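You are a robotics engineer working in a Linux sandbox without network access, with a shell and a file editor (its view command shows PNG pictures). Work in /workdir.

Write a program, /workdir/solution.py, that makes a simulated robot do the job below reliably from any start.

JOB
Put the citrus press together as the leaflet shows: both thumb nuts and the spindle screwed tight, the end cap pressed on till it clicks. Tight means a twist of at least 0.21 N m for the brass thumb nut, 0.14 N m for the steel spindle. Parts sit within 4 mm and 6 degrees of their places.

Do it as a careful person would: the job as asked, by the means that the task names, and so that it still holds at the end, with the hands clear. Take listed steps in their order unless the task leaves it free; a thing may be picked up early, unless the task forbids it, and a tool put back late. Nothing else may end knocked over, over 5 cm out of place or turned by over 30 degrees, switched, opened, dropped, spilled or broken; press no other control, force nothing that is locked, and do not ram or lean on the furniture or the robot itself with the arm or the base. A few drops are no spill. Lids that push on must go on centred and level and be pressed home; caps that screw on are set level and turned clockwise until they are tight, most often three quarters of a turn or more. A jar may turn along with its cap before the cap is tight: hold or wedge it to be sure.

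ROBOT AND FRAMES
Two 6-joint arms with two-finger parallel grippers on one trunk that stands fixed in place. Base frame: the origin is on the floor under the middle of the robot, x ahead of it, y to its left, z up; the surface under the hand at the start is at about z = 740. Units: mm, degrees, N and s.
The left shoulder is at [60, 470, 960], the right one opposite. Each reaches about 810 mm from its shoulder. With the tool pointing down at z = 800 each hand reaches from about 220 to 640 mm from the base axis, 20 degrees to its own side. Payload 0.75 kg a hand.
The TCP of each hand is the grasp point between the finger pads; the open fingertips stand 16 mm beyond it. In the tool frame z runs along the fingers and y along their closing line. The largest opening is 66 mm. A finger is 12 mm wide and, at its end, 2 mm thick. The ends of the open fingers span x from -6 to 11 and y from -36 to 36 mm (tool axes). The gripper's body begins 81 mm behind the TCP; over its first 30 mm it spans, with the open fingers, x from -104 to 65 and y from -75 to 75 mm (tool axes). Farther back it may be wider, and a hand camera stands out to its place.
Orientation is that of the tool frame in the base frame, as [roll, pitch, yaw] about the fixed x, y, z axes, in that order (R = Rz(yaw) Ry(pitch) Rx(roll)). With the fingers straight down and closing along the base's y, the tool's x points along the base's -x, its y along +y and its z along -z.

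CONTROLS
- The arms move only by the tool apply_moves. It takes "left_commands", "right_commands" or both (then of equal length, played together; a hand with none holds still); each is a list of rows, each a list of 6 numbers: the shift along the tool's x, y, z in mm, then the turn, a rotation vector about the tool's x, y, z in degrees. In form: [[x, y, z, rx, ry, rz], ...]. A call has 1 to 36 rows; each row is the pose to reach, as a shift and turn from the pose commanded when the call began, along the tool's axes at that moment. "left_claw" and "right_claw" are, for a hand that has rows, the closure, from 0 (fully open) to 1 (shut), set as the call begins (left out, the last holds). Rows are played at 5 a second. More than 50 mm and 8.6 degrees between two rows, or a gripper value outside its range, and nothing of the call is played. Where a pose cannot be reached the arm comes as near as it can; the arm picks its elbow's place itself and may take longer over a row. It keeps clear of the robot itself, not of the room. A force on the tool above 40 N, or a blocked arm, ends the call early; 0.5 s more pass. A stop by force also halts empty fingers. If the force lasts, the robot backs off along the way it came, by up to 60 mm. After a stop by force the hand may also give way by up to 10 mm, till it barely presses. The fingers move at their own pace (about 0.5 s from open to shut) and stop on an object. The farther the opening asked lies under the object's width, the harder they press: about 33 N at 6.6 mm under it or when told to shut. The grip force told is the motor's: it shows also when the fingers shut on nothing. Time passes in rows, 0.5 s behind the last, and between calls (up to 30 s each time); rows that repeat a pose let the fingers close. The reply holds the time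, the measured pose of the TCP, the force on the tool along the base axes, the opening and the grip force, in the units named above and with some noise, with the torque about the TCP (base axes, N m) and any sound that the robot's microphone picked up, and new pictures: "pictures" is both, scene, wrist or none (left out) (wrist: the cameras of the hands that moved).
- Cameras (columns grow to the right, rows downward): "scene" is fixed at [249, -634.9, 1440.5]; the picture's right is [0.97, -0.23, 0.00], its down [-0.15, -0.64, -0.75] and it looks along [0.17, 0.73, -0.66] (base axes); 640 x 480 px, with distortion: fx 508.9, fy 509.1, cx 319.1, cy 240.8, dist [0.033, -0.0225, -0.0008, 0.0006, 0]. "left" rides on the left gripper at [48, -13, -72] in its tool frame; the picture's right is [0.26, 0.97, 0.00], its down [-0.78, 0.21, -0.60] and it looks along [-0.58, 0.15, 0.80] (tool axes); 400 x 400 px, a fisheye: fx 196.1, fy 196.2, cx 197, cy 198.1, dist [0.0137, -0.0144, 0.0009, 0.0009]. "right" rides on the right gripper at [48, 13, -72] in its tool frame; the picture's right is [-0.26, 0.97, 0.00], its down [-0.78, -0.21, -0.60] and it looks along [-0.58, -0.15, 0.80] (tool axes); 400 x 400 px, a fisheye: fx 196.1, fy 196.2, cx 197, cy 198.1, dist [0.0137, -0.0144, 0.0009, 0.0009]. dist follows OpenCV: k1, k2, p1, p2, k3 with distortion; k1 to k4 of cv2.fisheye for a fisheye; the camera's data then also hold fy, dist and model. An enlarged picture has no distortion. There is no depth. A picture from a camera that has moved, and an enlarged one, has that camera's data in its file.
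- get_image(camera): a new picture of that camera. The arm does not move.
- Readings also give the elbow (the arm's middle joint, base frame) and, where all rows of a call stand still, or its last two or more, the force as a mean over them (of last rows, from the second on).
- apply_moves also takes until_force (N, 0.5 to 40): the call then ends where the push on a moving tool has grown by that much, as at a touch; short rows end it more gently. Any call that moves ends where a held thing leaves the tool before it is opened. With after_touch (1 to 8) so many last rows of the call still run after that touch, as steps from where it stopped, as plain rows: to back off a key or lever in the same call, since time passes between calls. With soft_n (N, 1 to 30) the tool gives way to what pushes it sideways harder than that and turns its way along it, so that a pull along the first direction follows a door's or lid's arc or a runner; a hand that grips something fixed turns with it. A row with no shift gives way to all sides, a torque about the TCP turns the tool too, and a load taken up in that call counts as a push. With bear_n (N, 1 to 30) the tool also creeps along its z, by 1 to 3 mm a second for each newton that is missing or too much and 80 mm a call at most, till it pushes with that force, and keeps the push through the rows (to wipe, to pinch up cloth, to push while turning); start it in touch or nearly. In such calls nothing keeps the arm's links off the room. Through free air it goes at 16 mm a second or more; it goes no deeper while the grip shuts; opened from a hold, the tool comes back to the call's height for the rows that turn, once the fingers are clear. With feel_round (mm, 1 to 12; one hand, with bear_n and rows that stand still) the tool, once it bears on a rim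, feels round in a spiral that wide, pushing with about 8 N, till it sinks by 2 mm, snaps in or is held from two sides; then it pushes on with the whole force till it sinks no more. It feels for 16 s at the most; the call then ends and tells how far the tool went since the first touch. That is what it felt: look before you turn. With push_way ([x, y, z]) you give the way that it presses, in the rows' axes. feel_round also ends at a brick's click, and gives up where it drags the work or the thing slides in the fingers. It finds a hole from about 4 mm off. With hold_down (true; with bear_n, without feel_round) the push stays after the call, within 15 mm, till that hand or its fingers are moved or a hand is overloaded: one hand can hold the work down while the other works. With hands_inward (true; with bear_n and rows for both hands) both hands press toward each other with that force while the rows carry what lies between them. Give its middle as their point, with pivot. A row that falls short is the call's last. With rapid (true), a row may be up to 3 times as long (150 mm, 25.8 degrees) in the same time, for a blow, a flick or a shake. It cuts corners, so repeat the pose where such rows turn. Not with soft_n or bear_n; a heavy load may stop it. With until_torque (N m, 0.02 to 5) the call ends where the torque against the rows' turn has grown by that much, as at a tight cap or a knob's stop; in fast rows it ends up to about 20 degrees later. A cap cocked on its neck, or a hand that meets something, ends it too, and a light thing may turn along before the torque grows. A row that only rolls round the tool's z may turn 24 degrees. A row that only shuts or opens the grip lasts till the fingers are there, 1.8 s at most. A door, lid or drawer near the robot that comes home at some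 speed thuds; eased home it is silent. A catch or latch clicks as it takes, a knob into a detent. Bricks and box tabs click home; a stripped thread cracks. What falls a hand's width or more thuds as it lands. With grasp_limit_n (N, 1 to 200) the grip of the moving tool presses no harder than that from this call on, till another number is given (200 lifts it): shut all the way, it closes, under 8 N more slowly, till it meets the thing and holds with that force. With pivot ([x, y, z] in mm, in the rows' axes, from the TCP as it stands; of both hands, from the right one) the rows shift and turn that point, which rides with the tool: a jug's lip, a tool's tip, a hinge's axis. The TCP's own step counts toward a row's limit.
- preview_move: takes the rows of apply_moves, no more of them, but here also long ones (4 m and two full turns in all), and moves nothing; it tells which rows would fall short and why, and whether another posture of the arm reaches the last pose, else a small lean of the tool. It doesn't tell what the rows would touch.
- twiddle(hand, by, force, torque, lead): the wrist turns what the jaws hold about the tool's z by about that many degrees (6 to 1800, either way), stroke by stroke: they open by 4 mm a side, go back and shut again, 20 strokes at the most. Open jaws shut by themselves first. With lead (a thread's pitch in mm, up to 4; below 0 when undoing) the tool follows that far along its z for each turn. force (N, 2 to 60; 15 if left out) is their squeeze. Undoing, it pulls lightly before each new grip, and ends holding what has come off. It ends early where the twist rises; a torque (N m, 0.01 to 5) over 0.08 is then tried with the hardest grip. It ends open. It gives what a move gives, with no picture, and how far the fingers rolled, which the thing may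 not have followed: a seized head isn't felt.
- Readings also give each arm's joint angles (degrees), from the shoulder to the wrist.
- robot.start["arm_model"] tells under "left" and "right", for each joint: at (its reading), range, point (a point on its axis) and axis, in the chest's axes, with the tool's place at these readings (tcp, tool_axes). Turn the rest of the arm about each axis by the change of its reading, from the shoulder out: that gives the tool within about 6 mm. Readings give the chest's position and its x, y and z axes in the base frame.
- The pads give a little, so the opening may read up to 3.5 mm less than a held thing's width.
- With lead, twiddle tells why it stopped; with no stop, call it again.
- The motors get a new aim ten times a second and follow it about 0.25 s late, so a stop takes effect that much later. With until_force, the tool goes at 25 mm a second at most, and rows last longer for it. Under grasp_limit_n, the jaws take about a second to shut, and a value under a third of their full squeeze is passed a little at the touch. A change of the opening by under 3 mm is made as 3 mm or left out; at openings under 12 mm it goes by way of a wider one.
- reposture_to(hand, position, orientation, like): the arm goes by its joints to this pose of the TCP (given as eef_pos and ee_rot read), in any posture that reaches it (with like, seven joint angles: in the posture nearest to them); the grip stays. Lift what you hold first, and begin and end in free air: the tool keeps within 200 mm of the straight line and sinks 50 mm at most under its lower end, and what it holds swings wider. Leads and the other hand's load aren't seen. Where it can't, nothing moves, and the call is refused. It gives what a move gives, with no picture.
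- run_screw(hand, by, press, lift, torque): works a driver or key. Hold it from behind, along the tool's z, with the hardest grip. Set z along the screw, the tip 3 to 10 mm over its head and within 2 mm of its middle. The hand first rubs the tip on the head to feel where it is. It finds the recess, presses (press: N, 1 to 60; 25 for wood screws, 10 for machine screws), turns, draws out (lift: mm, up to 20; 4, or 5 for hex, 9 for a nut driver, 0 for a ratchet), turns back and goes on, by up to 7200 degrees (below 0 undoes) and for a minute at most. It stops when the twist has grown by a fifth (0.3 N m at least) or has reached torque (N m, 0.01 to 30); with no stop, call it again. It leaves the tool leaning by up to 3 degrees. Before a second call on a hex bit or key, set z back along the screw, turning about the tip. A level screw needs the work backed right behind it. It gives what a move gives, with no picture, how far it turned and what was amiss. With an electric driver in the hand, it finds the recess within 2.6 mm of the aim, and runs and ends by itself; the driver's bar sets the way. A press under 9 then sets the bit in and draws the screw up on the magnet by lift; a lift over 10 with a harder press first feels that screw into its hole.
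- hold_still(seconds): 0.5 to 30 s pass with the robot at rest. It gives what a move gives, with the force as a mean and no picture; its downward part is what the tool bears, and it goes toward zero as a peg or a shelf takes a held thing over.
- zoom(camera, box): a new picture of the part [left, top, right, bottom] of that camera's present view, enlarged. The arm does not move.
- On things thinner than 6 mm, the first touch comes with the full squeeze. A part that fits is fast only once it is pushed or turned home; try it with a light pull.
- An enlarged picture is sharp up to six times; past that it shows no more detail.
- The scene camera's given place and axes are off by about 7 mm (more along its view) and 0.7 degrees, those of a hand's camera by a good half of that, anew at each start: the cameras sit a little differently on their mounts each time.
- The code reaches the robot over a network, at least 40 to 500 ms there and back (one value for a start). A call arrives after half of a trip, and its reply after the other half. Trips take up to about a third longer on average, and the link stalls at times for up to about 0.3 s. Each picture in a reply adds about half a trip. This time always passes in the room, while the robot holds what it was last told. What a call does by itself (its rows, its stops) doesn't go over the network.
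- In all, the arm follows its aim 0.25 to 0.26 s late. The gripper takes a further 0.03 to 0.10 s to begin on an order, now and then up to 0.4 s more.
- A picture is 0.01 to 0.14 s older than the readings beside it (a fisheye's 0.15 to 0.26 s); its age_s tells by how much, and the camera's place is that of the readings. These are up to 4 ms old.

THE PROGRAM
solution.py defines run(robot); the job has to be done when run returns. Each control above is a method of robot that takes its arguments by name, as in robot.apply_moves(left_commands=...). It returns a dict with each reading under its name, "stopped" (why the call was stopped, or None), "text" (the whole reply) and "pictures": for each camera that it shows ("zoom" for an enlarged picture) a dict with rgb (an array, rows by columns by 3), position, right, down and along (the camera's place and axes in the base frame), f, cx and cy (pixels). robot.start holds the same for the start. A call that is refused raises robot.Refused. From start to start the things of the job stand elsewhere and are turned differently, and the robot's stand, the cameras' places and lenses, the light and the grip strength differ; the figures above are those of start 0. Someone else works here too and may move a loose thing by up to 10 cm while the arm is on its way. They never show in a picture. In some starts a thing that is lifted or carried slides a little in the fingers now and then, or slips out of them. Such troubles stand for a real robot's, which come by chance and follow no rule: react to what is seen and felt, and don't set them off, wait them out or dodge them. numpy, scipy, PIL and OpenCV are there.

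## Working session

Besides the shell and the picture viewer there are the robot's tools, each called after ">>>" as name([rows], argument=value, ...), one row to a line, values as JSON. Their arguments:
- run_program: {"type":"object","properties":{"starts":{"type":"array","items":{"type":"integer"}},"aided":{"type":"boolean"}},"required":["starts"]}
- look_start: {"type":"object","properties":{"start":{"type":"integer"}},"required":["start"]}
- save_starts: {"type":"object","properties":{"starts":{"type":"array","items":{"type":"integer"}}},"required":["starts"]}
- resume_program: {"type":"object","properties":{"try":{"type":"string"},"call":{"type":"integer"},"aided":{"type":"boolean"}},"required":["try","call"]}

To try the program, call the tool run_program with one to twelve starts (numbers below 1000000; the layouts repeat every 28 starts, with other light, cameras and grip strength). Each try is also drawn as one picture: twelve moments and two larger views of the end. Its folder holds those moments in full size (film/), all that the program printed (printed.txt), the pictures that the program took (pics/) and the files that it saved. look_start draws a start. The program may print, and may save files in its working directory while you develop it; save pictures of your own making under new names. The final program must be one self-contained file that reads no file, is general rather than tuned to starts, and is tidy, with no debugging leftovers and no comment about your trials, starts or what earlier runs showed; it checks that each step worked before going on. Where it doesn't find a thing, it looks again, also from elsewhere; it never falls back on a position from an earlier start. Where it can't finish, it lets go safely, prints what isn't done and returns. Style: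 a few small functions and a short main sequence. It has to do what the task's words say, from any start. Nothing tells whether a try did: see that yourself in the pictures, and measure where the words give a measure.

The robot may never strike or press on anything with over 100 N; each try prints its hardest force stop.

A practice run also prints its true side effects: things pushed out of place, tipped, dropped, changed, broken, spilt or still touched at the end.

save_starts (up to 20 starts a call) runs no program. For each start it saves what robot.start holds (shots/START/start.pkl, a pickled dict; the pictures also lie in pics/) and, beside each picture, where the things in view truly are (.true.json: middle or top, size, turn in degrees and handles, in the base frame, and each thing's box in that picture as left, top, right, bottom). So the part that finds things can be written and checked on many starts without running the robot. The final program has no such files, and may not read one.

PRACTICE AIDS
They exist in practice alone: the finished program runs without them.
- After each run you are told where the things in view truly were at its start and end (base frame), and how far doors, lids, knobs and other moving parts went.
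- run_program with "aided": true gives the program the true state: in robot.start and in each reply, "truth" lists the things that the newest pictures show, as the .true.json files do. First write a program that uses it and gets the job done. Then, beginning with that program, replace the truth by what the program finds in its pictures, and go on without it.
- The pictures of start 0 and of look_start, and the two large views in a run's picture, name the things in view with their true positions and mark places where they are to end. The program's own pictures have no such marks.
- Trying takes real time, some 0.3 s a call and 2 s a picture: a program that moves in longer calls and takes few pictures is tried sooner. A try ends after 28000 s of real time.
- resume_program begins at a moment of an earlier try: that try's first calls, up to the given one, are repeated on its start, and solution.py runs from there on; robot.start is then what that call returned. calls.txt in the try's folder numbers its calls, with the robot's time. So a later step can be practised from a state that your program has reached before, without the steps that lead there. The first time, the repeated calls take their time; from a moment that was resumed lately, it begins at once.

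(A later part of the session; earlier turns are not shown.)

```bash
cd /workdir; cat src/a_*.py src/b_*.py src/c_*.py src/d_*.py
```

```text
"""Put the citrus press together.

Every part has a shape model whose edges are fitted to the pictures. One Kalman filter
holds the parts' poses together with the errors of the joints and cameras, so each look
also calibrates the robot. Grasps and ways are checked against the same models.
Units are mm and degrees; a pose is a 4 x 4 matrix; a twist is a shift and a rotation
vector along a pose's own axes.
"""
import contextlib
import copy
import functools
import itertools
import operator
import re
from collections import namedtuple

import cv2
import numpy as np
from scipy.ndimage import maximum_filter
from scipy.spatial import ConvexHull
from scipy.spatial.transform import Rotation

TABLE = 740.0
UP = np.array([0.0, 0.0, 1.0])


class Trouble(Exception):
    """A step did not work."""


class Refusal(Trouble):
    """The robot refused a call, and nothing moved."""


class FellShort(Trouble):
    """An arm could not follow its rows."""


# ---------------------------------------------------------------- geometry

norm, first = np.linalg.norm, operator.itemgetter(0)


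def unit(v):
    return v / np.maximum(norm(v, axis=-1, keepdims=True), 1e-9)


def pose(shift=(0, 0, 0), turn=(0, 0, 0)):
    T = np.eye(4)
    T[:3, :3] = cv2.Rodrigues(np.radians(np.asarray(turn, float)))[0]
    T[:3, 3] = shift
    return T


def about(axis, angle):
    """A turn about the x, y or z axis."""
    i, j = {"x": (1, 2), "y": (2, 0), "z": (0, 1)}[axis]
    T = np.eye(4)
    T[i, i] = T[j, j] = np.cos(np.radians(angle))
    T[j, i] = np.sin(np.radians(angle))
    T[i, j] = -T[j, i]
    return T


def shift(x=0, y=0, z=0):
    T = np.eye(4)
    T[:3, 3] = x, y, z
    return T


def inv(T):
    out = np.eye(4)
    out[:3, :3] = T[:3, :3].T
    out[:3, 3] = -T[:3, 3] @ T[:3, :3]
    return out


def carry(T, points):
    return np.asarray(points) @ T[:3, :3].T + T[:3, 3]


def twist(A, B):
    """The twist that takes pose A to pose B."""
    D = inv(A) @ B
    return np.r_[D[:3, 3], np.degrees(Rotation.from_matrix(D[:3, :3]).as_rotvec())]


def moved(T, by):
    return T @ pose(by[:3], by[3:])


def transfer(T):
    """Maps a frame's twist to that of a frame fixed to it at T."""
    R = T[:3, :3].T
    return np.block([[R, np.radians(R @ np.cross(np.eye(3), T[:3, 3]).T)], [np.zeros((3, 3)), R]])


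def angle(a, b):
    return np.degrees(np.arccos(np.clip(unit(a) @ unit(b), -1, 1)))


def heading(v):
    return np.degrees(np.arctan2(v[1], v[0]))


def leaning(place, yaw=0, tilt=0, spin=0):
    """A tool pose whose fingers lean from straight down toward the heading yaw."""
    return shift(*place) @ about("z", yaw) @ about("y", 180 - tilt) @ about("z", spin)


def pointing(place, target, spin=0):
    way = np.subtract(target, place)
    return leaning(place, heading(way), angle(way, -UP), spin)


def spread(mm, degrees):
    """Covariance of a twist; each argument is one number or three."""
    return np.diag(np.r_[np.broadcast_to(mm, 3), np.broadcast_to(degrees, 3)] ** 2.0)


def grid(*axes):
    return np.stack(np.meshgrid(*axes, indexing="ij"), -1).reshape(-1, len(axes))


def ramp(x, zero, one):
    return np.clip((x - zero) / (one - zero), 0, 1)


# ---------------------------------------------------------------- shapes
# Edges are rows of a point and its tangent; a skin is points all over the surface.

RAY_STEPS = np.r_[np.arange(0.8, 8, 0.8), np.arange(8, 60, 2.0), np.arange(60, 260, 4.0)]


def segment(a, b, step):
    way = np.subtract(b, a)
    count = int(norm(way) / step + 0.5)
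    share = (np.arange(count)[:, None] + 0.5) / max(count, 1)
    return np.c_[a + share * way, np.tile(unit(way), (count, 1))]


def circle(x, radius, z, step, y=0):
    count = max(12, int(2 * np.pi * radius / step))
    a = (np.arange(count) + 0.5) * 2 * np.pi / count
    c, s = np.cos(a), np.sin(a)
    return np.c_[x + radius * c, y + radius * s, np.full(count, z), -s, c, np.zeros(count)]


class Solid:
    def hides(self, points, eye):
        way = eye - points
        far = norm(way, axis=1, keepdims=True)
        steps = np.minimum(RAY_STEPS, far)[..., None]
        return self.holds(points[:, None] + steps * (way / far)[:, None]).any(1)


class Lathe(Solid):
    """A turned solid: a closed (radius, height) outline about an upright axis at x."""

    def __init__(self, outline, x=0):
        self.x, self.outline = x, np.array(outline, float)
        self.sides = np.roll(self.outline, -1, 0) - self.outline
        self.normals = unit(self.sides[:, ::-1] * [1, -1])
        self.sharp = (self.normals * np.roll(self.normals, 1, 0)).sum(1) < 0.82
        self.bottom = self.outline[:, 1].min() - 1
        cells = (self.outline - [0, self.bottom]) * 4
        section = np.zeros(cells.max(0)[::-1].astype(int) + 5, np.uint8)
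        cv2.fillPoly(section, [np.int32(np.round(cells * 16))], 1, shift=4)
        self.section = cv2.erode(section, np.ones((3, 3))) > 0

    def holds(self, points):
        rows, columns = self.section.shape
        r = np.hypot(points[..., 0] - self.x, points[..., 1]) * 4 + 0.5
        z = (points[..., 2] - self.bottom) * 4 + 0.5
        return self.section[np.clip(z, 0, rows - 1).astype(int), np.minimum(r, columns - 1).astype(int)]

    def skin(self, step):
        spots = [corner + share * side for corner, side in zip(self.outline, self.sides)
                 for share in np.arange(0, 0.99, 1 / np.ceil(norm(side) / step))]
        return np.vstack([circle(self.x, r, z, step)[:, :3] for r, z in spots])

    def edges(self, eye, step):
        eye = eye - [self.x, 0, 0]
        far, rows = np.hypot(*eye[:2]), []
        for k, ((r, z), (dr, dz), (nr, nz)) in enumerate(zip(self.outline, self.sides, self.normals)):
            if r > 0:
                ring = circle(self.x, r, z, step)
                outward = ring[:, 4] * eye[0] - ring[:, 3] * eye[1] - r
                one, other = (n[0] * outward + n[1] * (eye[2] - z) > 0 for n in self.normals[[k - 1, k]])
                rows.append(ring[one | other if self.sharp[k] else one ^ other])
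            grazing = nr * r - nz * (eye[2] - z)
            if abs(grazing) < nr * far:
                for a in np.radians(heading(eye)) + np.array([-1, 1]) * np.arccos(grazing / (nr * far)):
                    c, s = np.cos(a), np.sin(a)
                    start = np.array([self.x + r * c, r * s, z])
                    rows.append(segment(start, start + [dr * c, dr * s, dz], step))
        return np.vstack(rows)


def tube(inner, outer, length):
    return Lathe([(inner, 0), (outer, 0), (outer, length), (inner, length)])


class Slab(Solid):
    """A block lying on z = 0, with holes (x, y, radius, height of the floor)."""

    def __init__(self, length, width, height, holes):
        self.size, self.holes = np.array([length / 2, width / 2, height]), holes

    def holds(self, points):
        x, y, z = np.moveaxis(points, -1, 0)
        inside = (abs(x) < self.size[0] - 0.2) & (abs(y) < self.size[1] - 0.2)
        inside &= (z > 0.2) & (z < self.size[2] - 0.2)
        for hx, hy, radius, floor in self.holes:
            inside &= (np.hypot(x - hx, y - hy) > radius + 0.2) | (z < floor - 0.2)
        return inside

    def skin(self, step):
        low = self.size * [-1, -1, 0]
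        points = grid(*[np.linspace(a, b, int((b - a) / step) + 2) for a, b in zip(low, self.size)])
        points = points[((points == low) | (points == self.size)).any(1)]
        return points[self.holds(np.clip(points, low + 1, self.size - 1))]

    def edges(self, eye, step):
        corners = grid([-1, 1], [-1, 1], [0, 1]) * self.size
        rows = [segment(a, b, step) for a, b in itertools.combinations(corners, 2) if (a != b).sum() == 1]
        rows += [circle(x, r, z, step / 1.5, y) for x, y, r, floor in self.holes for z in (floor, self.size[2])]
        return np.vstack(rows)


class Hull:
    """A convex solid round the given corners."""

    def __init__(self, corners):
        self.corners = np.array(corners, float)
        self.planes = np.unique(ConvexHull(self.corners).equations.round(5), axis=0)
        self.middle = (self.corners.min(0) + self.corners.max(0)) / 2
        self.radius = norm(self.corners - self.middle, axis=1).max()

    def skin(self):
        return np.vstack([np.linspace(a, b, int(norm(a - b) / 20) + 2)
                          for a, b in itertools.combinations(self.corners, 2)])

    def heights(self, points):
        """How far the points lie over each face."""
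        return self.planes[:, :-1] @ np.atleast_2d(points).T + self.planes[:, -1:]

    def beyond(self, points):
        """How far, at least, each point lies outside."""
        return self.heights(points).max(0)

    def hides(self, points, eye):
        near, far = self.heights(points), self.heights(eye)
        crossing = near / np.where(abs(near - far) < 1e-9, 1e-9, near - far)
        enters = np.where(near > 0, np.where(far > 0, 2, crossing), 0).max(0)
        leaves = np.where((far > 0) & (near <= 0), crossing, 1).min(0)
        return (enters < leaves) & (far.max() > 3)


def box(xs, ys, zs):
    return Hull(grid(xs, ys, zs))


# ---------------------------------------------------------------- the parts

COLUMN = 58.0  # from the base's middle to each column
TIP = 235.0  # height of the columns
RACK_HOLES = [(-30, y, 11.8, 5) for y in (-81, -27, 27, 81)] + [(50, 50, 22.8, 5), (50, -50, 6.3, 5)]


class Kind:
    """Shape and colour of a part. Its origin is the middle of its underside as assembled."""

    def __init__(self, name, colour, solids, count=1, symmetry=0, reversible=False, crispness=1.0, roughness=0.25):
        self.name, self.colour, self.solids, self.count = name, colour, solids, count
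        self.symmetry = symmetry  # the turn after which it looks the same; 0 for a round part
        self.reversible = reversible  # whether it is the same upside down
        self.crispness = crispness  # how much of the modelled edges shows in pictures
        self.roughness = roughness  # how far its outline strays from the model
        self.skin = np.vstack([solid.skin(5) for solid in solids])
        self.outlines = [skin[ConvexHull(skin).vertices] for skin in (solid.skin(8) for solid in solids)]
        low, high = self.skin.min(0), self.skin.max(0)
        self.bounds = box(*np.c_[low, high])
        self.height, self.radius = high[2], norm(self.skin[:, :2], axis=1).max()

    def rests(self):
        """The poses in which it may lie on z = 0, its middle over the origin; the upright one first."""
        if self.symmetry:
            return [np.eye(4)]
        outline = np.vstack([self.solids[0].outline * [sign, 1] for sign in (1, -1)])
        hull, centre, rests = ConvexHull(outline), [0, self.skin[:, 2].mean()], [np.eye(4)]
        for (a, b), (nr, nz, offset) in zip(outline[hull.simplices], hull.equations):
            steady = norm(a - b) > -0.45 * (centre[1] * nz + offset) and 0 < (centre - a) @ (b - a) < (b - a) @ (b - a)
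            if steady and nr > -1e-6 and -0.99 < nz < 1.01 - 0.1 * self.reversible:
                T = shift(z=-offset) @ about("y", 90 + heading((nr, nz)))
                rests.append(shift(-carry(T, self.bounds.middle)[0]) @ T)
        return sorted(rests, key=lambda T: -T[2, 2])

    def at_rest(self, T):
        """The pose of rest on the table that is nearly T; None if there is none."""
        middle = carry(T, self.bounds.middle)
        for rest in self.rests:
            off, height = angle(T[:3, 2], UP) - angle(rest[:3, 2], UP), TABLE + carry(rest, self.bounds.middle)[2]
            if abs(off) < 5 and abs(middle[2] - height) < 2:
                return pose((*middle[:2], height), off * unit(np.cross(T[:3, 2], UP))) @ shift(*-middle) @ T
        return None

    def holds(self, points):
        return np.any([solid.holds(points) for solid in self.solids], 0)

    def hides(self, points, eye):
        hidden = self.bounds.hides(points, eye)
        hidden[hidden] = np.any([solid.hides(points[hidden], eye) for solid in self.solids], 0)
        return hidden

    def edges(self, eye, step):
        rows = np.vstack([solid.edges(eye, step) for solid in self.solids])
        return rows[~np.any([solid.hides(rows[:, :3], eye) for solid in self.solids], 0)]


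def bar(width, height, hole, middle_hole=None):
    holes = [(-COLUMN, 0, hole, 0), (COLUMN, 0, hole, 0)]
    return Slab(152, width, height, holes + ([(0, 0, middle_hole, 0)] if middle_hole else []))


def column(x):
    return Lathe([(0, 20), (6, 20), (6, 206.5), (4, 206.5), (4, 234), (3, TIP), (0, TIP)], x)


BASE = Kind("base", "red", [Slab(170, 110, 20, [(0, 0, 29.8, 15)]), column(-COLUMN), column(COLUMN)], symmetry=180)
RACK = Kind("rack", "pine", [Slab(200, 210, 35, RACK_HOLES)], symmetry=360)
DISH = Kind("drip dish", "black", [Lathe([(0, 0), (29, 0), (29, 14), (25.4, 14), (25.4, 3), (0, 3)])])
BEAKER = Kind("beaker", "steel", [Lathe([(0, 0), (22.5, 0), (28, 60), (26.6, 60), (21.2, 2), (0, 2)])])
SLEEVE = Kind("sleeve", "black", [tube(6.6, 11, 85)], count=2, reversible=True)
BRACKET = Kind("bracket", "red", [bar(58, 8, 6.8, 22.2)], symmetry=180)
CONE = Kind("juice cone", "steel", [
    Lathe([(4, 0), (7, 0), (20, 19.5), (29, 19.5), (29, 29), (19.3, 29), (18.3, 28), (18.3, 21)])])
SIEVE = Kind("pip sieve", "brass", [
    Lathe([(0, 0), (17, 0), (17, 7), (27, 7), (27, 16), (15.6, 16), (15.6, 9), (0, 9)])])
REAMER = Kind("reamer", "white", [Lathe([
    (0, 0), (13.8, 0), (13.8, 7.4), (18.8, 7.4), (18.8, 11), (18, 19), (13.9, 26), (9.9, 31.7), (3.5, 35.3), (0, 35.3)])],
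    roughness=0.5)
SPRING = Kind("spring", "steel", [tube(8, 9.8, 55)], count=2, reversible=True, crispness=0.7)
PLATE = Kind("press plate", "steel", [
    bar(30, 8, 6.8), Lathe([(0, 0), (28, 0), (28, 4), (27, 10), (20, 16.5), (11, 21), (0, 22)])], symmetry=180, crispness=0.75)
BRIDGE = Kind("bridge", "red", [bar(30, 14, 4.5, 5.5)], symmetry=180)
NUT = Kind("thumb nut", "brass", [Lathe([(4.2, 0), (7.7, 0), (7.7, 5.5), (14.7, 5.5), (14.7, 15), (4.2, 15)])], count=2, roughness=0.35)
SPINDLE = Kind("spindle", "steel", [
    Lathe([(0, 0), (4.8, 0), (4.8, 27.5), (13, 27.5), (13, 42.5), (12, 43.5), (5, 43.5), (5, 65), (3, 67), (0, 67)])],
    crispness=0.65)
WHEEL = Kind("handwheel", "black", [tube(5.5, 27.4, 11.5)], reversible=True, roughness=0.55)
CAP = Kind("end cap", "red", [Lathe([(5, 0), (10, 0), (10, 13), (7, 17), (0, 17), (0, 12), (5, 12)])])
LOOSE = [RACK, BRACKET, BRIDGE, PLATE, WHEEL, DISH, SIEVE, BEAKER, CONE, REAMER, SLEEVE, NUT, CAP, SPRING, SPINDLE]


# ---------------------------------------------------------------- the robot's build
# Joints: waist, shoulder, elbow, forearm roll, wrist, hand roll.

SIDES = {"left": 1, "right": -1}
UPPER_ARM, ELBOW_BEND, FOREARM, HAND = 305.85, 11.23, 300.0, 199.7
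JOINT_RANGE = np.array([[-175, -104, 2, -175, -105, -175], [175, 70, 178, 175, 126, 175]])
JOINT_AXES = [2, 1, 1, 2, 1, 2]
OPEN = 66.0
FINGERTIP = 16.0
PAD = shift(2, 0, 11)  # where the fingers hold a small thing
ARM_HULLS = {1: box((-35, 35), (-30, 30), (0, 320)), 2: box((-28, 28), (-38, 38), (-30, 300)),
             4: box((-25, 25), (-30, 30), (-20, 70))}
PLATFORM = box((-250, 180), (-620, 620), (780, 835))


def shoulder(side):
    return np.array([60.0, 470.0 * side, 960.0])


def links(side, q):
    """The frames of the six joints and of the tool."""
    frames = [shift(*shoulder(side)) @ about("z", q[0])]
    for length, axis, turn in ((0, "y", q[1] + ELBOW_BEND), (UPPER_ARM, "y", q[2] - ELBOW_BEND),
                               (FOREARM, "z", q[3]), (0, "y", q[4]), (0, "z", q[5]), (HAND, "z", 0)):
        frames.append(frames[-1] @ shift(z=length) @ about(axis, turn))
    return frames


def tool_at(side, q):
    return links(side, q)[-1]


def jacobian(side, q):
    """The tool's twist for a degree of each joint."""
    *frames, tool = links(side, q)
    return np.array([transfer(inv(F) @ tool)[:, 3 + axis] for F, axis in zip(frames, JOINT_AXES)]).T


def postures(side, T):
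    """Both sets of joint angles, elbow up, that put the tool at T, or as near as the arm is long."""
    wrist = T[:3, 3] - HAND * T[:3, 2] - shoulder(side)
    bend = np.arccos(np.clip((wrist @ wrist - UPPER_ARM ** 2 - FOREARM ** 2) / (2 * UPPER_ARM * FOREARM), -1, 1))
    raised = angle(wrist, UP) - np.degrees(np.arctan2(FOREARM * np.sin(bend), UPPER_ARM + FOREARM * np.cos(bend)))
    R = inv(about("z", heading(wrist)) @ about("y", raised + np.degrees(bend))) @ T
    q = np.array([heading(wrist), raised - ELBOW_BEND, np.degrees(bend) + ELBOW_BEND,
                  heading(R[:2, 2]), angle(R[:3, 2], UP), heading([-R[2, 0], R[2, 1]])])
    flipped = np.r_[q[:3], q[3] % 360 - 180, -q[4], q[5] % 360 - 180]
    return [q, flipped]


def weight_on_joints(q):
    """Roughly the torque of the arm's own weight on the shoulder and the elbow, in N m."""
    elbow, wrist, tool = (links(1, np.r_[0, q[1:]])[k][0, 3] - 60 for k in (2, 3, 6))
    beyond = 1.1 * wrist + 0.35 * tool
    return 9.81e-3 * np.array([0, beyond + 0.82 * elbow, beyond - 1.45 * elbow, 0, 0, 0])


def ease(q):
    """How far the joints are from their stops, from a stretched elbow and from a straight wrist."""
    return min(*(q - JOINT_RANGE[0]), *(JOINT_RANGE[1] - q), q[2] - ELBOW_BEND - 10, abs(q[4]))


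def straight(side, q, T, step=15):
    """Joint angles along the straight way from q to the tool pose T; None if the arm cannot go it."""
    start, path = tool_at(side, q), [q]
    way = twist(start, T)
    count = int(max(norm(way[:3]) / step, norm(way[3:]) / 4)) + 1
    for k in range(count):
        path.append(min(postures(side, moved(start, way * (k + 1) / count)), key=lambda q: norm(q - path[-1])))
    smooth = abs(np.diff(path, axis=0)).max() < 15 + step / 2
    return path[1:] if smooth and min(map(ease, path[1:])) > -6 else None


def sweep(side, route, pace=1.0):
    """Joint angles, a row apart, along straight legs between sets of joint angles."""
    path = []
    for start, end in itertools.pairwise(route):
        speeds = np.array([jacobian(side, q) @ (end - start) for q in np.linspace(start, end, 5)])
        rows = max(norm(speeds[:, :3], axis=1).max() / 32, norm(speeds[:, 3:], axis=1).max() / 6, abs(end - start).max() / 9)
        path += list(np.linspace(start, end, int(rows / pace) + 2)[1:])
    return path


def finger(sign, gap):
    sections = (((-3, 11), (0, 2), FINGERTIP), ((-24, 32), (3, 22), -48), ((-16, 20), (3, 24), -82))
    return Hull([(x, sign * (gap / 2 + y), z) for xs, ys, z in sections for x in xs for y in ys])


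@functools.cache
def gripper(side, gap):
    """The hand as convex pieces in the tool's frame: two fingers, rail, motor, lever and camera."""
    lever = [(x, y, z) for x, z in ((-104, -96), (-111, -128), (-62, -118), (-30, -125), (-30, -150)) for y in (-25, 25)]
    return [finger(1, gap), finger(-1, gap), box((-16, 20), (-75, 75), (-104, -81)),
            box((-32, 30), (-28, 28), (-165, -95)), Hull(lever), box((20, 68), (-side * 27, -side), (-92, -68))]


def arm_pieces(side, q, gap):
    """The whole arm as (pose, hull) pairs, the hand's first."""
    frames = links(side, q)
    return [(frames[6], hull) for hull in gripper(side, round(gap))] + [(frames[k], ARM_HULLS[k]) for k in ARM_HULLS]
```

```bash
cd /workdir; cat src/e_*.py src/f_*.py src/g_*.py
```

```text
# ---------------------------------------------------------------- what is known

class Node:
    """A pose relative to a parent node, or to the room, whose error the belief tracks."""

    def __init__(self, local=np.eye(4), parent=None):
        self.local, self.parent = local, parent

    @property
    def pose(self):
        return self.parent.pose @ self.local if self.parent else self.local

    def slopes(self):
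        """How the pose's twist follows from the errors of the nodes: {node: 6 x 6}."""
        return {**(chain(transfer(self.local), self.parent.slopes()) if self.parent else {}), self: np.eye(6)}

    def correct(self, by):
        self.local = moved(self.local, by)


class Thing(Node):
    def __init__(self, kind):
        super().__init__()
        self.kind = kind

    @property
    def middle(self):
        return carry(self.pose, self.kind.bounds.middle)


class JointErrors:
    def __init__(self):
        self.value = np.zeros(6)

    def correct(self, by):
        self.value = self.value + by


class Stance(Node):
    """The true tool pose for one reading: the joints are off by a fixed amount and give under weight."""

    def __init__(self, arm, reading):
        super().__init__()
        self.arm, self.reading, self.weight, self.looked = arm, reading, weight_on_joints(reading), False

    @property
    def joints(self):
        return self.reading + self.arm.offsets.value + self.arm.give.value * self.weight

    @property
    def pose(self):
        return tool_at(self.arm.side, self.joints) @ self.local

    def slopes(self):
        J = jacobian(self.arm.side, self.joints)
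        return {self.arm.offsets: J, self.arm.give: J * self.weight, self: np.eye(6)}


def about_point(noise, T):
    """The noise of a node's twist, given as that of a frame at T on the node."""
    return transfer(inv(T)) @ noise @ transfer(inv(T)).T


def chain(matrix, slopes):
    return {node: matrix @ slope for node, slope in slopes.items()}


def relative(frame, node):
    """The pose of node as seen from frame, and its slopes."""
    T = inv(frame.pose) @ node.pose
    slopes = chain(-transfer(T), frame.slopes())
    for other, slope in node.slopes().items():
        slopes[other] = slopes.get(other, 0) + slope
    return T, slopes


class Belief:
    """An extended Kalman filter over nodes with six unknowns each."""

    def __init__(self):
        self.nodes, self.cov = [], np.zeros((0, 0))

    def rows(self, slopes):
        return np.hstack([slopes.get(node, np.zeros((6, 6))) for node in self.nodes] + [np.zeros((6, 0))])

    def doubt(self, slopes):
        J = self.rows(slopes)
        return J @ self.cov @ J.T

    def define(self, node, noise, slopes=None):
        """Gives node a new error: a blend of present errors, plus noise."""
        J = self.rows(slopes or {})
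        cross = J @ self.cov
        self.cov = np.block([[self.cov, cross.T], [cross, cross @ J.T + noise]])
        self.nodes.append(node)
        if self.nodes.count(node) > 1:
            self.forget(node)
        return node

    def forget(self, node):
        k = self.nodes.index(node)
        block = slice(6 * k, 6 * k + 6)
        self.cov = np.delete(np.delete(self.cov, block, 0), block, 1)
        del self.nodes[k]

    def loosen(self, node, noise):
        self.define(node, noise, {node: np.eye(6)})

    def attach(self, node, parent, noise):
        """Leaves node where it is, but lets it ride on parent from now on."""
        node.local, slopes = relative(parent, node)
        node.parent = parent
        self.define(node, noise, slopes)

    def measure(self, frame, node, seen, weight, pull=0):
        """Takes in that node is at the pose seen from frame. weight is that pose's inverse
        covariance, pull the slope that the evidence still has there."""
        total = np.zeros(len(self.cov))
        for _ in range(4):
            T, slopes = relative(frame, node)
            J = self.rows(slopes)
            gain = self.cov @ J.T @ np.linalg.inv(np.eye(6) + weight @ J @ self.cov @ J.T)
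            change = gain @ (weight @ (twist(T, seen) + J @ total) + pull) - total
            total += change
            for each, by in zip(self.nodes, change.reshape(-1, 6)):
                each.correct(by)
            if abs(change).max() < 0.3:
                break
        self.cov = self.cov - gain @ weight @ J @ self.cov
        self.cov = (self.cov + self.cov.T) / 2


# ---------------------------------------------------------------- pictures

def camera_pose(picture):
    axes = np.array([picture["right"], picture["down"], picture["along"]]).T
    return pose(picture["position"], np.degrees(Rotation.from_matrix(axes).as_rotvec()))


def whole_view_pixels(picture, points):
    """Where points in a camera's frame lie in its whole fisheye picture."""
    across = np.hypot(points[:, 0], points[:, 1]) + 1e-9
    off = np.minimum(np.arctan2(across, points[:, 2]), 1.3)
    return points[:, :2] * (picture["f"] * off / across)[:, None] + [picture["cx"], picture["cy"]]


def tints(rgb):
    """Per pixel: red and blue against green, and brightness, as logarithms."""
    r, g, b = np.moveaxis(np.float32(rgb) + 8, -1, 0)
    return np.log(np.stack([r / g, b / g, (r + g + b) / 3], -1))


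def wood_tint(images):
    pixels = np.vstack([tints(image[::3, ::3]).reshape(-1, 3) for image in images])
    red, blue, _ = pixels.T
    wood = pixels[(red - blue > 0.3) & (abs(red + 0.7 * blue) < 0.2)]
    return np.median(wood[wood[:, 2] > np.percentile(wood[:, 2], 30)], 0)


def likeness(colour, tint):
    """From 0 to 1: how well tints, taken relative to the table's, go with a part's colour."""
    red, blue, bright = np.moveaxis(tint, -1, 0)
    redness = red + 0.7 * blue
    grey = ramp(blue - red, 0.18, 0.4) * ramp(abs(redness), 0.25, 0.15)
    return {"red": ramp(redness, 0.12, 0.28),
            "brass": ramp(-redness, 0.09, 0.2),
            "pine": ramp(0.2 * bright - redness, -0.03, 0.12) * ramp(blue - red, 0.45, 0.3),
            "black": np.maximum(grey * ramp(bright, 0, -0.4), ramp(bright, -0.8, -1.1) * ramp(redness, 0.25, 0.15)),
            "white": ramp(blue - red, 0.15, 0.35) * ramp(bright, -0.3, 0),
            "steel": grey,
            "table": ramp(bright, -1.2, 0)}[colour]


class Camera:
    """A hand's camera at one moment."""

    def __init__(self, arm):
        self.arm, self.stance = arm, arm.stances[-1]

    @property
    def pose(self):
        return self.stance.pose @ self.arm.mount.local

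    def slopes(self):
        return {**chain(transfer(self.arm.mount.local), self.stance.slopes()), self.arm.mount: np.eye(6)}


class View:
    """An enlarged picture, the camera that took it, and how the arms stood at that time."""

    def __init__(self, picture, arm):
        self.camera, self.arms = Camera(arm), [(each.stances[-1], each.gap) for each in (arm, arm.other)]
        self.camera.stance.looked = True
        self.focal, self.centre = picture["f"], np.array([picture["cx"], picture["cy"]])
        self.size = np.array(np.shape(picture["rgb"])[1::-1])
        self.image = cv2.GaussianBlur(np.uint8(picture["rgb"]), (0, 0), 0.8)
        self.level, self.colours = np.float16(cv2.GaussianBlur(self.image.mean(2), (0, 0), 2.5) + 30), {}

    def robot_pieces(self):
        pieces = [piece for stance, gap in self.arms for piece in arm_pieces(stance.arm.side, stance.joints, gap)]
        return pieces + [(np.eye(4), PLATFORM)]

    def project(self, points):
        return points[..., :2] / np.maximum(points[..., 2:], 1) * self.focal + self.centre

    def shows(self, pixels):
        return ((pixels > 3) & (pixels < self.size - 4)).all(-1)

    def off_middle(self, point):
        return norm(self.project(carry(inv(self.camera.pose), point)) / self.size - 0.5)

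    def trace(self, T, edges):
        """Pixels and normals of the edges of a part at T in the camera's frame."""
        pixels = self.project(carry(T, edges[:, :3]))
        along = unit(self.project(carry(T, edges[:, :3] + 0.2 * edges[:, 3:])) - pixels)
        return pixels, along[:, ::-1] * [1, -1]

    def ridges(self):
        """For eight directions, how much more of an edge lies at each pixel than round about."""
        gx, gy = (cv2.Sobel(self.image, cv2.CV_32F, *d) / (4 * self.level[..., None]) for d in ((1, 0), (0, 1)))
        xx, xy, yy = (gx * gx).sum(2), (gx * gy).sum(2), (gy * gy).sum(2)
        total, maps = xx + yy + 1e-6, []
        for a in np.arange(8, dtype=np.float32) * np.float32(np.pi / 8):
            share = (np.cos(a) ** 2 * xx + np.sin(2 * a) * xy + np.sin(a) ** 2 * yy) / total
            ridge = cv2.blur(cv2.dilate(total / (total + 0.02) * np.square(share * share), None), (3, 3))
            maps.append(np.int8(127 * (ridge - cv2.blur(ridge, (31, 31)))))
        return np.array(maps)

    def edginess(self, pixels, normals):
        direction = np.round(np.arctan2(normals[:, 1], normals[:, 0]) * 8 / np.pi).astype(int) % 8
        x, y = np.moveaxis(np.clip(pixels + 0.5, 0, self.size - 1).astype(int), -1, 0)
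        return self.ridges[direction, y, x] / 127

    def snap(self, pixels, normals, reach):
        """How far along each normal the nearest strong edge lies, and how strong it is."""
        offsets = np.arange(-reach - 1, reach + 1.01, 0.5)
        lines = pixels[:, None] + offsets[:, None] * normals[:, None]
        aside = normals[:, None, ::-1] * [1.5, -1.5]
        image = np.float32(self.image)
        profile = sum(cv2.remap(image, np.float32(lines + k * aside), None, cv2.INTER_LINEAR,
                                borderMode=cv2.BORDER_REPLICATE) for k in (-1, 0, 1)) / 3
        x, y = pixels.astype(int).T
        rise = norm(profile[:, 4:] - profile[:, :-4], axis=2) / self.level[y, x, None]
        before, here, after, offsets = rise[:, :-2], rise[:, 1:-1], rise[:, 2:], offsets[3:-3]
        merit = ((here >= before) & (here > after)) * np.minimum(here, 0.6) * np.exp(-(offsets / reach) ** 2)
        best = np.arange(len(pixels)), merit.argmax(1)
        a, b, c, found = before[best], here[best], after[best], merit[best] > 0
        return offsets[best[1]] + found * 0.25 * (a - c) / np.minimum(a - 2 * b + c, -1e-6), found * ramp(b, 0.03, 0.16)

    def visible(self, points, others):
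        """Which of these points of the room are neither behind the robot nor behind the other things."""
        eye, free = self.camera.pose[:3, 3], np.ones(len(points), bool)
        for T, shape in self.robot_pieces() + [(thing.pose, thing.kind) for thing in others]:
            back = inv(T)
            free[free] = ~shape.hides(carry(back, points[free]), carry(back, eye))
        return free

    def outlook(self):
        """A picture of how steeply the camera looks down on the table, past the robot."""
        C, (columns, rows) = self.camera.pose, (np.arange(4, n, 8) for n in self.size)
        rays = unit(grid(columns - self.centre[0], rows - self.centre[1], [self.focal])) @ C[:3, :3].T
        steep = np.maximum(-rays[:, 2], 0.01)
        clear = self.visible(C[:3, 3] + rays * ((C[2, 3] - TABLE) / steep)[:, None], [])
        return cv2.erode(np.float32(clear * steep ** 2).reshape(len(columns), -1).T, None)

    def colour(self, name):
        """A picture of how much each place has that colour."""
        if name not in self.colours:
            self.colours[name] = np.uint8(255 * likeness(name, tints(self.image[::2, ::2]) - self.camera.arm.wood))
        return self.colours[name] / np.float32(255)

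    def uncovered(self, things):
        """A half-size picture of the outlook, without where these things show."""
        picture = cv2.resize(self.outlook, self.size // 2)
        for thing in things:
            for points in thing.kind.outlines:
                points = carry(inv(self.camera.pose) @ thing.pose, points)
                if points[:, 2].min() > 10:
                    outline = cv2.convexHull(np.int32(self.project(points) / 2))
                    cv2.polylines(cv2.fillConvexPoly(picture, outline, 0), [outline], True, 0, 3)
        return picture

    def edges_of(self, kind, T, others, gap=4):
        """The edges that a part at T in the camera's frame shows, about gap pixels apart."""
        edges = kind.edges(inv(T)[:3, 3], max(0.4, gap * max(T[2, 3], 40) / self.focal))
        pixels = self.project(carry(T, edges[:, :3]))
        apart = np.sort(np.unique(np.round(pixels * 2 / gap) @ (1, 1e4), return_index=True)[1])
        edges = edges[apart[self.shows(pixels[apart])]]
        return edges[self.visible(carry(self.camera.pose @ T, edges[:, :3]), others)]

    def pixel_slopes(self, T, points):
        """For each point of a part at T: its pixel's motion for the part's twist, 2 x 6."""
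        steps = [self.project(carry(moved(T, step), points)) for step in np.eye(6) * 0.01]
        return (np.stack(steps, -1) - self.project(carry(T, points))[..., None]) * 100


Sighting = namedtuple("Sighting", "pose weight pull found count surprise")


def slide(view, edges, T, doubt):
    """The twist that moves the edges, within the doubt, to where the picture has most like them.
    It tries shifts in the picture, and the one other motion that changes their shape most."""
    edges, root = edges[::1 + len(edges) // 130], np.linalg.cholesky(doubt)
    J = view.pixel_slopes(T, edges[:, :3])
    warps = np.einsum("ni,nij->nj", view.trace(T, edges)[1], J - J.mean(0)) @ root
    _, sizes, ways = np.linalg.svd(warps / np.sqrt(len(edges)), full_matrices=False)
    way, count, J = root @ ways[0], min(int(sizes[0]), 10), J.mean(0)
    doubt = doubt - np.outer(way, way) * (1 - 1 / (1 + count) ** 2)
    scatter = J @ doubt @ J.T + np.eye(2)
    reach = min(int(3 * np.sqrt(scatter.diagonal().max())), 45)
    offsets = grid(*[np.arange(-reach, reach + 1, 1 + reach // 15)] * 2)
    unlikely = ((offsets @ np.linalg.inv(scatter)) * offsets).sum(1)
    offsets, unlikely, tried = offsets[unlikely < 10], unlikely[unlikely < 10], []
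    for amount in np.arange(-count, count + 1) * 2.5 / (count + 0.5):
        pixels, normals = view.trace(moved(T, amount * way), edges)
        merit = view.edginess(pixels + offsets[:, None], normals).mean(1) - 0.005 * (unlikely + amount ** 2)
        tried.append((merit.max(), amount * way + doubt @ J.T @ np.linalg.solve(scatter, offsets[merit.argmax()])))
    return max(tried, key=first)[1]


def fit_from(start, view, kind, expected, doubt, others):
    edges = view.edges_of(kind, moved(expected, start), others)
    if len(edges) < 15:
        return None
    by, prior = start + slide(view, edges, moved(expected, start), doubt), np.linalg.inv(doubt)
    grain = max(1, kind.roughness * view.focal / norm(expected[:3, 3]))
    for step, reach in enumerate(np.array([4, 3, 2, 1, 1]) + grain):
        T = moved(expected, by)
        edges = view.edges_of(kind, T, others) if step in (0, 3) else edges
        edges = edges[view.shows(view.project(carry(T, edges[:, :3])))]
        if len(edges) < 15:
            return None
        pixels, normals = view.trace(T, edges)
        misses, strength = view.snap(pixels, normals, reach)
        J, change = np.einsum("ni,nij->nj", normals, view.pixel_slopes(T, edges[:, :3])), np.zeros(6)
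        for width in np.array([0.6, 0.4, 0.3, 0.3]) * (reach + grain - 1):
            weights = strength / (1 + ((misses - J @ change) / width) ** 2) ** 2
            weight = J.T @ (J * weights[:, None])
            change = np.linalg.solve(weight + prior, J.T @ (weights * misses) - prior @ by)
        by = by + change
    sight = inv(T)[:3, 3] - kind.bounds.middle
    blur = 0.08 + 0.3 * norm(sight) / view.focal
    slack = spread(blur, 0.08 + 20 * blur / kind.bounds.radius)
    slack[:3, :3] += (0.003 + blur / kind.radius) ** 2 * np.outer(sight, sight)
    slack = about_point(slack, shift(*kind.bounds.middle))
    found = (strength * (abs(misses - J @ change) < grain)).mean()
    soften = np.linalg.inv(np.eye(6) + weight @ slack)
    return Sighting(moved(expected, by), soften @ weight, soften @ prior @ by, found, len(edges), np.sqrt(by @ prior @ by))


def fit(view, kind, expected, doubt, others, tries=0):
    """Fits a part's edges to the picture, with so many more tries if the fit is poor. Gives its pose in
    the camera's frame, with the share of its edges that were found; or None where too little of it shows."""
    best, chance = fit_from(np.zeros(6), view, kind, expected, doubt, others), np.random.default_rng(0)
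    for k in range(tries):
        if best is None or best.found > 0.75:
            break
        start = np.linalg.cholesky(doubt) @ chance.normal(size=6)
        again = fit_from(0.7 * start if k % 2 else twist(expected, best.pose) + 0.1 * k ** 0.5 * start,
                         view, kind, expected, doubt, others)
        if again and again.count > 0.7 * best.count and again.found - 0.02 * again.surprise > best.found - 0.02 * best.surprise:
            best = again
    return best


# ---------------------------------------------------------------- the arms

STANCE_DOUBT = spread(1.1, 0.2)
SAG = 0.135  # a joint hangs this far below its command for each N m,
DRAG, DRAG_UNDER_LOAD = 0.1, 0.09  # and trails it by this much, and so much more for each N m


def read_pose(reply, name):
    turn = Rotation.from_euler("xyz", reply[name + "_ee_rot"], degrees=True).as_rotvec()
    return pose(reply[name + "_eef_pos"], np.degrees(turn))


class Arm:
    """One arm. Its pose and joints are the true ones, as far as these are known."""

    def __init__(self, world, name):
        self.world, self.name, self.side = world, name, SIDES[name]
        belief, start = world.belief, world.robot.start
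        self.signs = np.array([-self.side, 1, 1, -self.side, 1, -self.side])
        self.offsets = belief.define(JointErrors(), spread(3, 3))
        self.give = belief.define(JointErrors(), spread((0, 0.08, 0.08), 0))
        self.given_mount = inv(read_pose(start, name)) @ camera_pose(start["pictures"][name])
        self.mount = belief.define(Node(self.given_mount), spread(3, 0.4))
        self.wood = wood_tint([start["pictures"][name]["rgb"]])
        self.stances, self.held, self.hold, self.way_out = [], None, None, None
        self.read(start)
        self.lags, self.unsure = np.zeros((2, 6)), True
        self.command = self.commands_for(self.joints).mean(0)

    @property
    def other(self):
        return next(arm for arm in self.world.arms if arm is not self)

    @property
    def pose(self):
        return self.stances[-1].pose

    @property
    def joints(self):
        return self.stances[-1].joints

    @property
    def reading(self):
        return self.stances[-1].reading

    def slopes(self):
        return self.stances[-1].slopes()

    def read(self, reply):
        self.gap = reply[self.name + "_finger_gap"]
        self.stand(np.delete(reply[self.name + "_joint angles"], 2) * self.signs, read_pose(reply, self.name))

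    def stand(self, reading, read):
        """Starts a new stance where the tool has moved. Its error is like the last one's if that is near."""
        J = jacobian(self.side, reading) * np.repeat([1, 3], 3)[:, None]
        miss = twist(tool_at(self.side, reading), read) * np.repeat([1, 3], 3)
        reading = reading + np.linalg.solve(J.T @ J + 0.5 * np.eye(6), J.T @ miss)
        change = abs(reading - self.reading).max() if self.stances else np.inf
        if change > 0.02:
            kept, stance = np.exp(-change / 25), Stance(self, reading)
            slopes = {last: kept * np.eye(6) for last in self.stances[-1:]}
            for last in slopes:
                stance.correct(kept * twist(np.eye(4), last.local))
            self.stances.append(self.world.belief.define(stance, (1 - kept ** 2) * STANCE_DOUBT, slopes))
            for old in self.stances[:-1]:
                if not old.looked or old in self.stances[:-10]:
                    self.stances.remove(old)
                    self.world.belief.forget(old)

    def commands_for(self, q):
        """The commands that should bring the joints to q from above and from below."""
        weight = weight_on_joints(q)
        drag = np.outer((-1, 1), DRAG + DRAG_UNDER_LOAD * abs(weight))
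        return q - self.offsets.value - (self.give.value + SAG) * weight + drag + self.lags

    def act(self, control, command=None, **arguments):
        """Calls a control that leaves this command standing; without one it has to be guessed."""
        reply = self.world.call(control, **arguments)
        short = re.search(r"short by ([\d.]+) mm", reply["text"])
        if command is None or reply["stopped"] or short:
            self.unsure, command = True, self.commands_for(self.joints).mean(0)
        self.command = command
        for arm in self.world.arms if "now the measured one" in (reply["stopped"] or "") else ():
            arm.unsure, arm.command = True, arm.reading
        if short and float(short[1]) > 8:
            raise FellShort(f"the {self.name} arm fell short")
        return reply

    def jump(self, command):
        """In free air: has the robot take the joints to a command near by."""
        T, like = tool_at(self.side, command), np.insert(command * self.signs, 2, 0)
        turn = Rotation.from_matrix(T[:3, :3]).as_euler("xyz", degrees=True)
        reply = self.act("reposture_to", command, hand=self.name, position=T[:3, 3].tolist(),
                         orientation=turn.tolist(), like=like.tolist())
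        if reply["stopped"]:
            raise Trouble(reply["stopped"])
        self.unsure = False

    def play(self, commands, **options):
        """Plays commanded joint angles as rows."""
        start, rows, commands = tool_at(self.side, self.command), [], sweep(self.side, [self.command] + commands, 1.25)
        for k, q in enumerate(commands, 1):
            rows.append(twist(start, tool_at(self.side, q)).tolist())
            if k == len(commands) or len(rows) == 36 or norm(rows[-1][3:]) > 90:
                if why := self.act("apply_moves", q, **{self.name + "_commands": rows}, **options)["stopped"]:
                    raise Trouble(why)
                start, rows = tool_at(self.side, self.command), []

    def let_slide(self, rows):
        """Allows for how the held thing may slide between the pads, and roll on them, in so many rows."""
        sliding = about_point(spread((0.3, 0.05, 0.3), (0.1, 0.7, 0.1)), inv(self.held.local) @ PAD)
        self.world.belief.loosen(self.held, rows * (sliding + spread(0, (0, 0, 0.4))))

    def follow(self, path, touching=False, **options):
        """Moves through these joint angles. In free air it learns from what it falls short."""
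        low, high = self.commands_for(self.joints)
        rising, commands = ramp(self.command, low, np.maximum(high, low + 0.05)), []
        for before, q in itertools.pairwise([self.joints] + path):
            low, high = self.commands_for(q)
            rising = np.clip(rising + 12 * (q - before) / np.maximum(high - low, 0.2), 0, 1)
            commands.append(low + rising * (high - low))
        if self.held:
            self.let_slide(min(len(path), 16))
        self.play(commands + commands[-1:], **options)
        if abs(path[-1] - self.joints).max() > 20:
            self.act("hold_still", seconds=0.5)
            raise FellShort(f"the {self.name} arm went another way")
        if self.unsure and not touching:
            self.command = self.command + self.joints - path[-1]
        elif not touching:
            self.lags = np.clip(self.lags + 0.25 * (path[-1] - self.joints) * [rising < 0.03, rising > 0.97], -0.6, 0.6)

    def go(self, *poses, step=20, touching=False, **options):
        """Moves the tool in straight lines through these poses."""
        path = [self.joints]
        for T in poses:
            leg = straight(self.side, path[-1], T @ inv(self.stances[-1].local), step)
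            if leg is None:
                raise Trouble(f"the {self.name} arm cannot go there in a straight line")
            path += leg
        self.follow(path[1:], touching, **options)

    def fly(self, path):
        """Follows a path through free air, and has the robot confirm the command at its end.
        Rows may get stuck where the wrist is straight; a jump gets past that."""
        try:
            self.follow(path)
        except FellShort:
            beyond = [q for q in path if q[4] * np.sign(path[-1][4]) > 12]
            if abs(self.reading[4]) > 6 or path[0][4] * path[-1][4] > 0 or not beyond:
                raise
            self.jump(self.commands_for(beyond[0]).mean(0))
            self.follow(beyond)
        with contextlib.suppress(Refusal):
            self.jump(self.command)

    def open(self, gap):
        self.play([self.command] * 3, **{self.name + "_claw": 1 - min(gap, OPEN) / OPEN})

    def zoom(self, points):
        """A view of these points; None if they lie outside the camera's picture."""
        whole = self.world.robot.start["pictures"][self.name]
        size = np.array(np.shape(whole["rgb"])[1::-1])
        pixels = whole_view_pixels(whole, carry(inv(Camera(self).pose), points))
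        low, high = np.clip(pixels.min(0), 0, size), np.clip(pixels.max(0), 0, size)
        if min(high - low) < 8:
            return None
        half = size * np.clip(max((high - low) / size), 1 / 6, 0.6) / 2
        middle = np.clip((low + high) / 2, half + 10, size - half - 10)
        reply = self.world.robot.zoom(camera=self.name, box=[int(v) for v in (*(middle - half), *(middle + half))])
        picture = reply["pictures"]["zoom"]
        self.stand(self.reading, camera_pose(picture) @ inv(self.given_mount))
        return View(picture, self)
```

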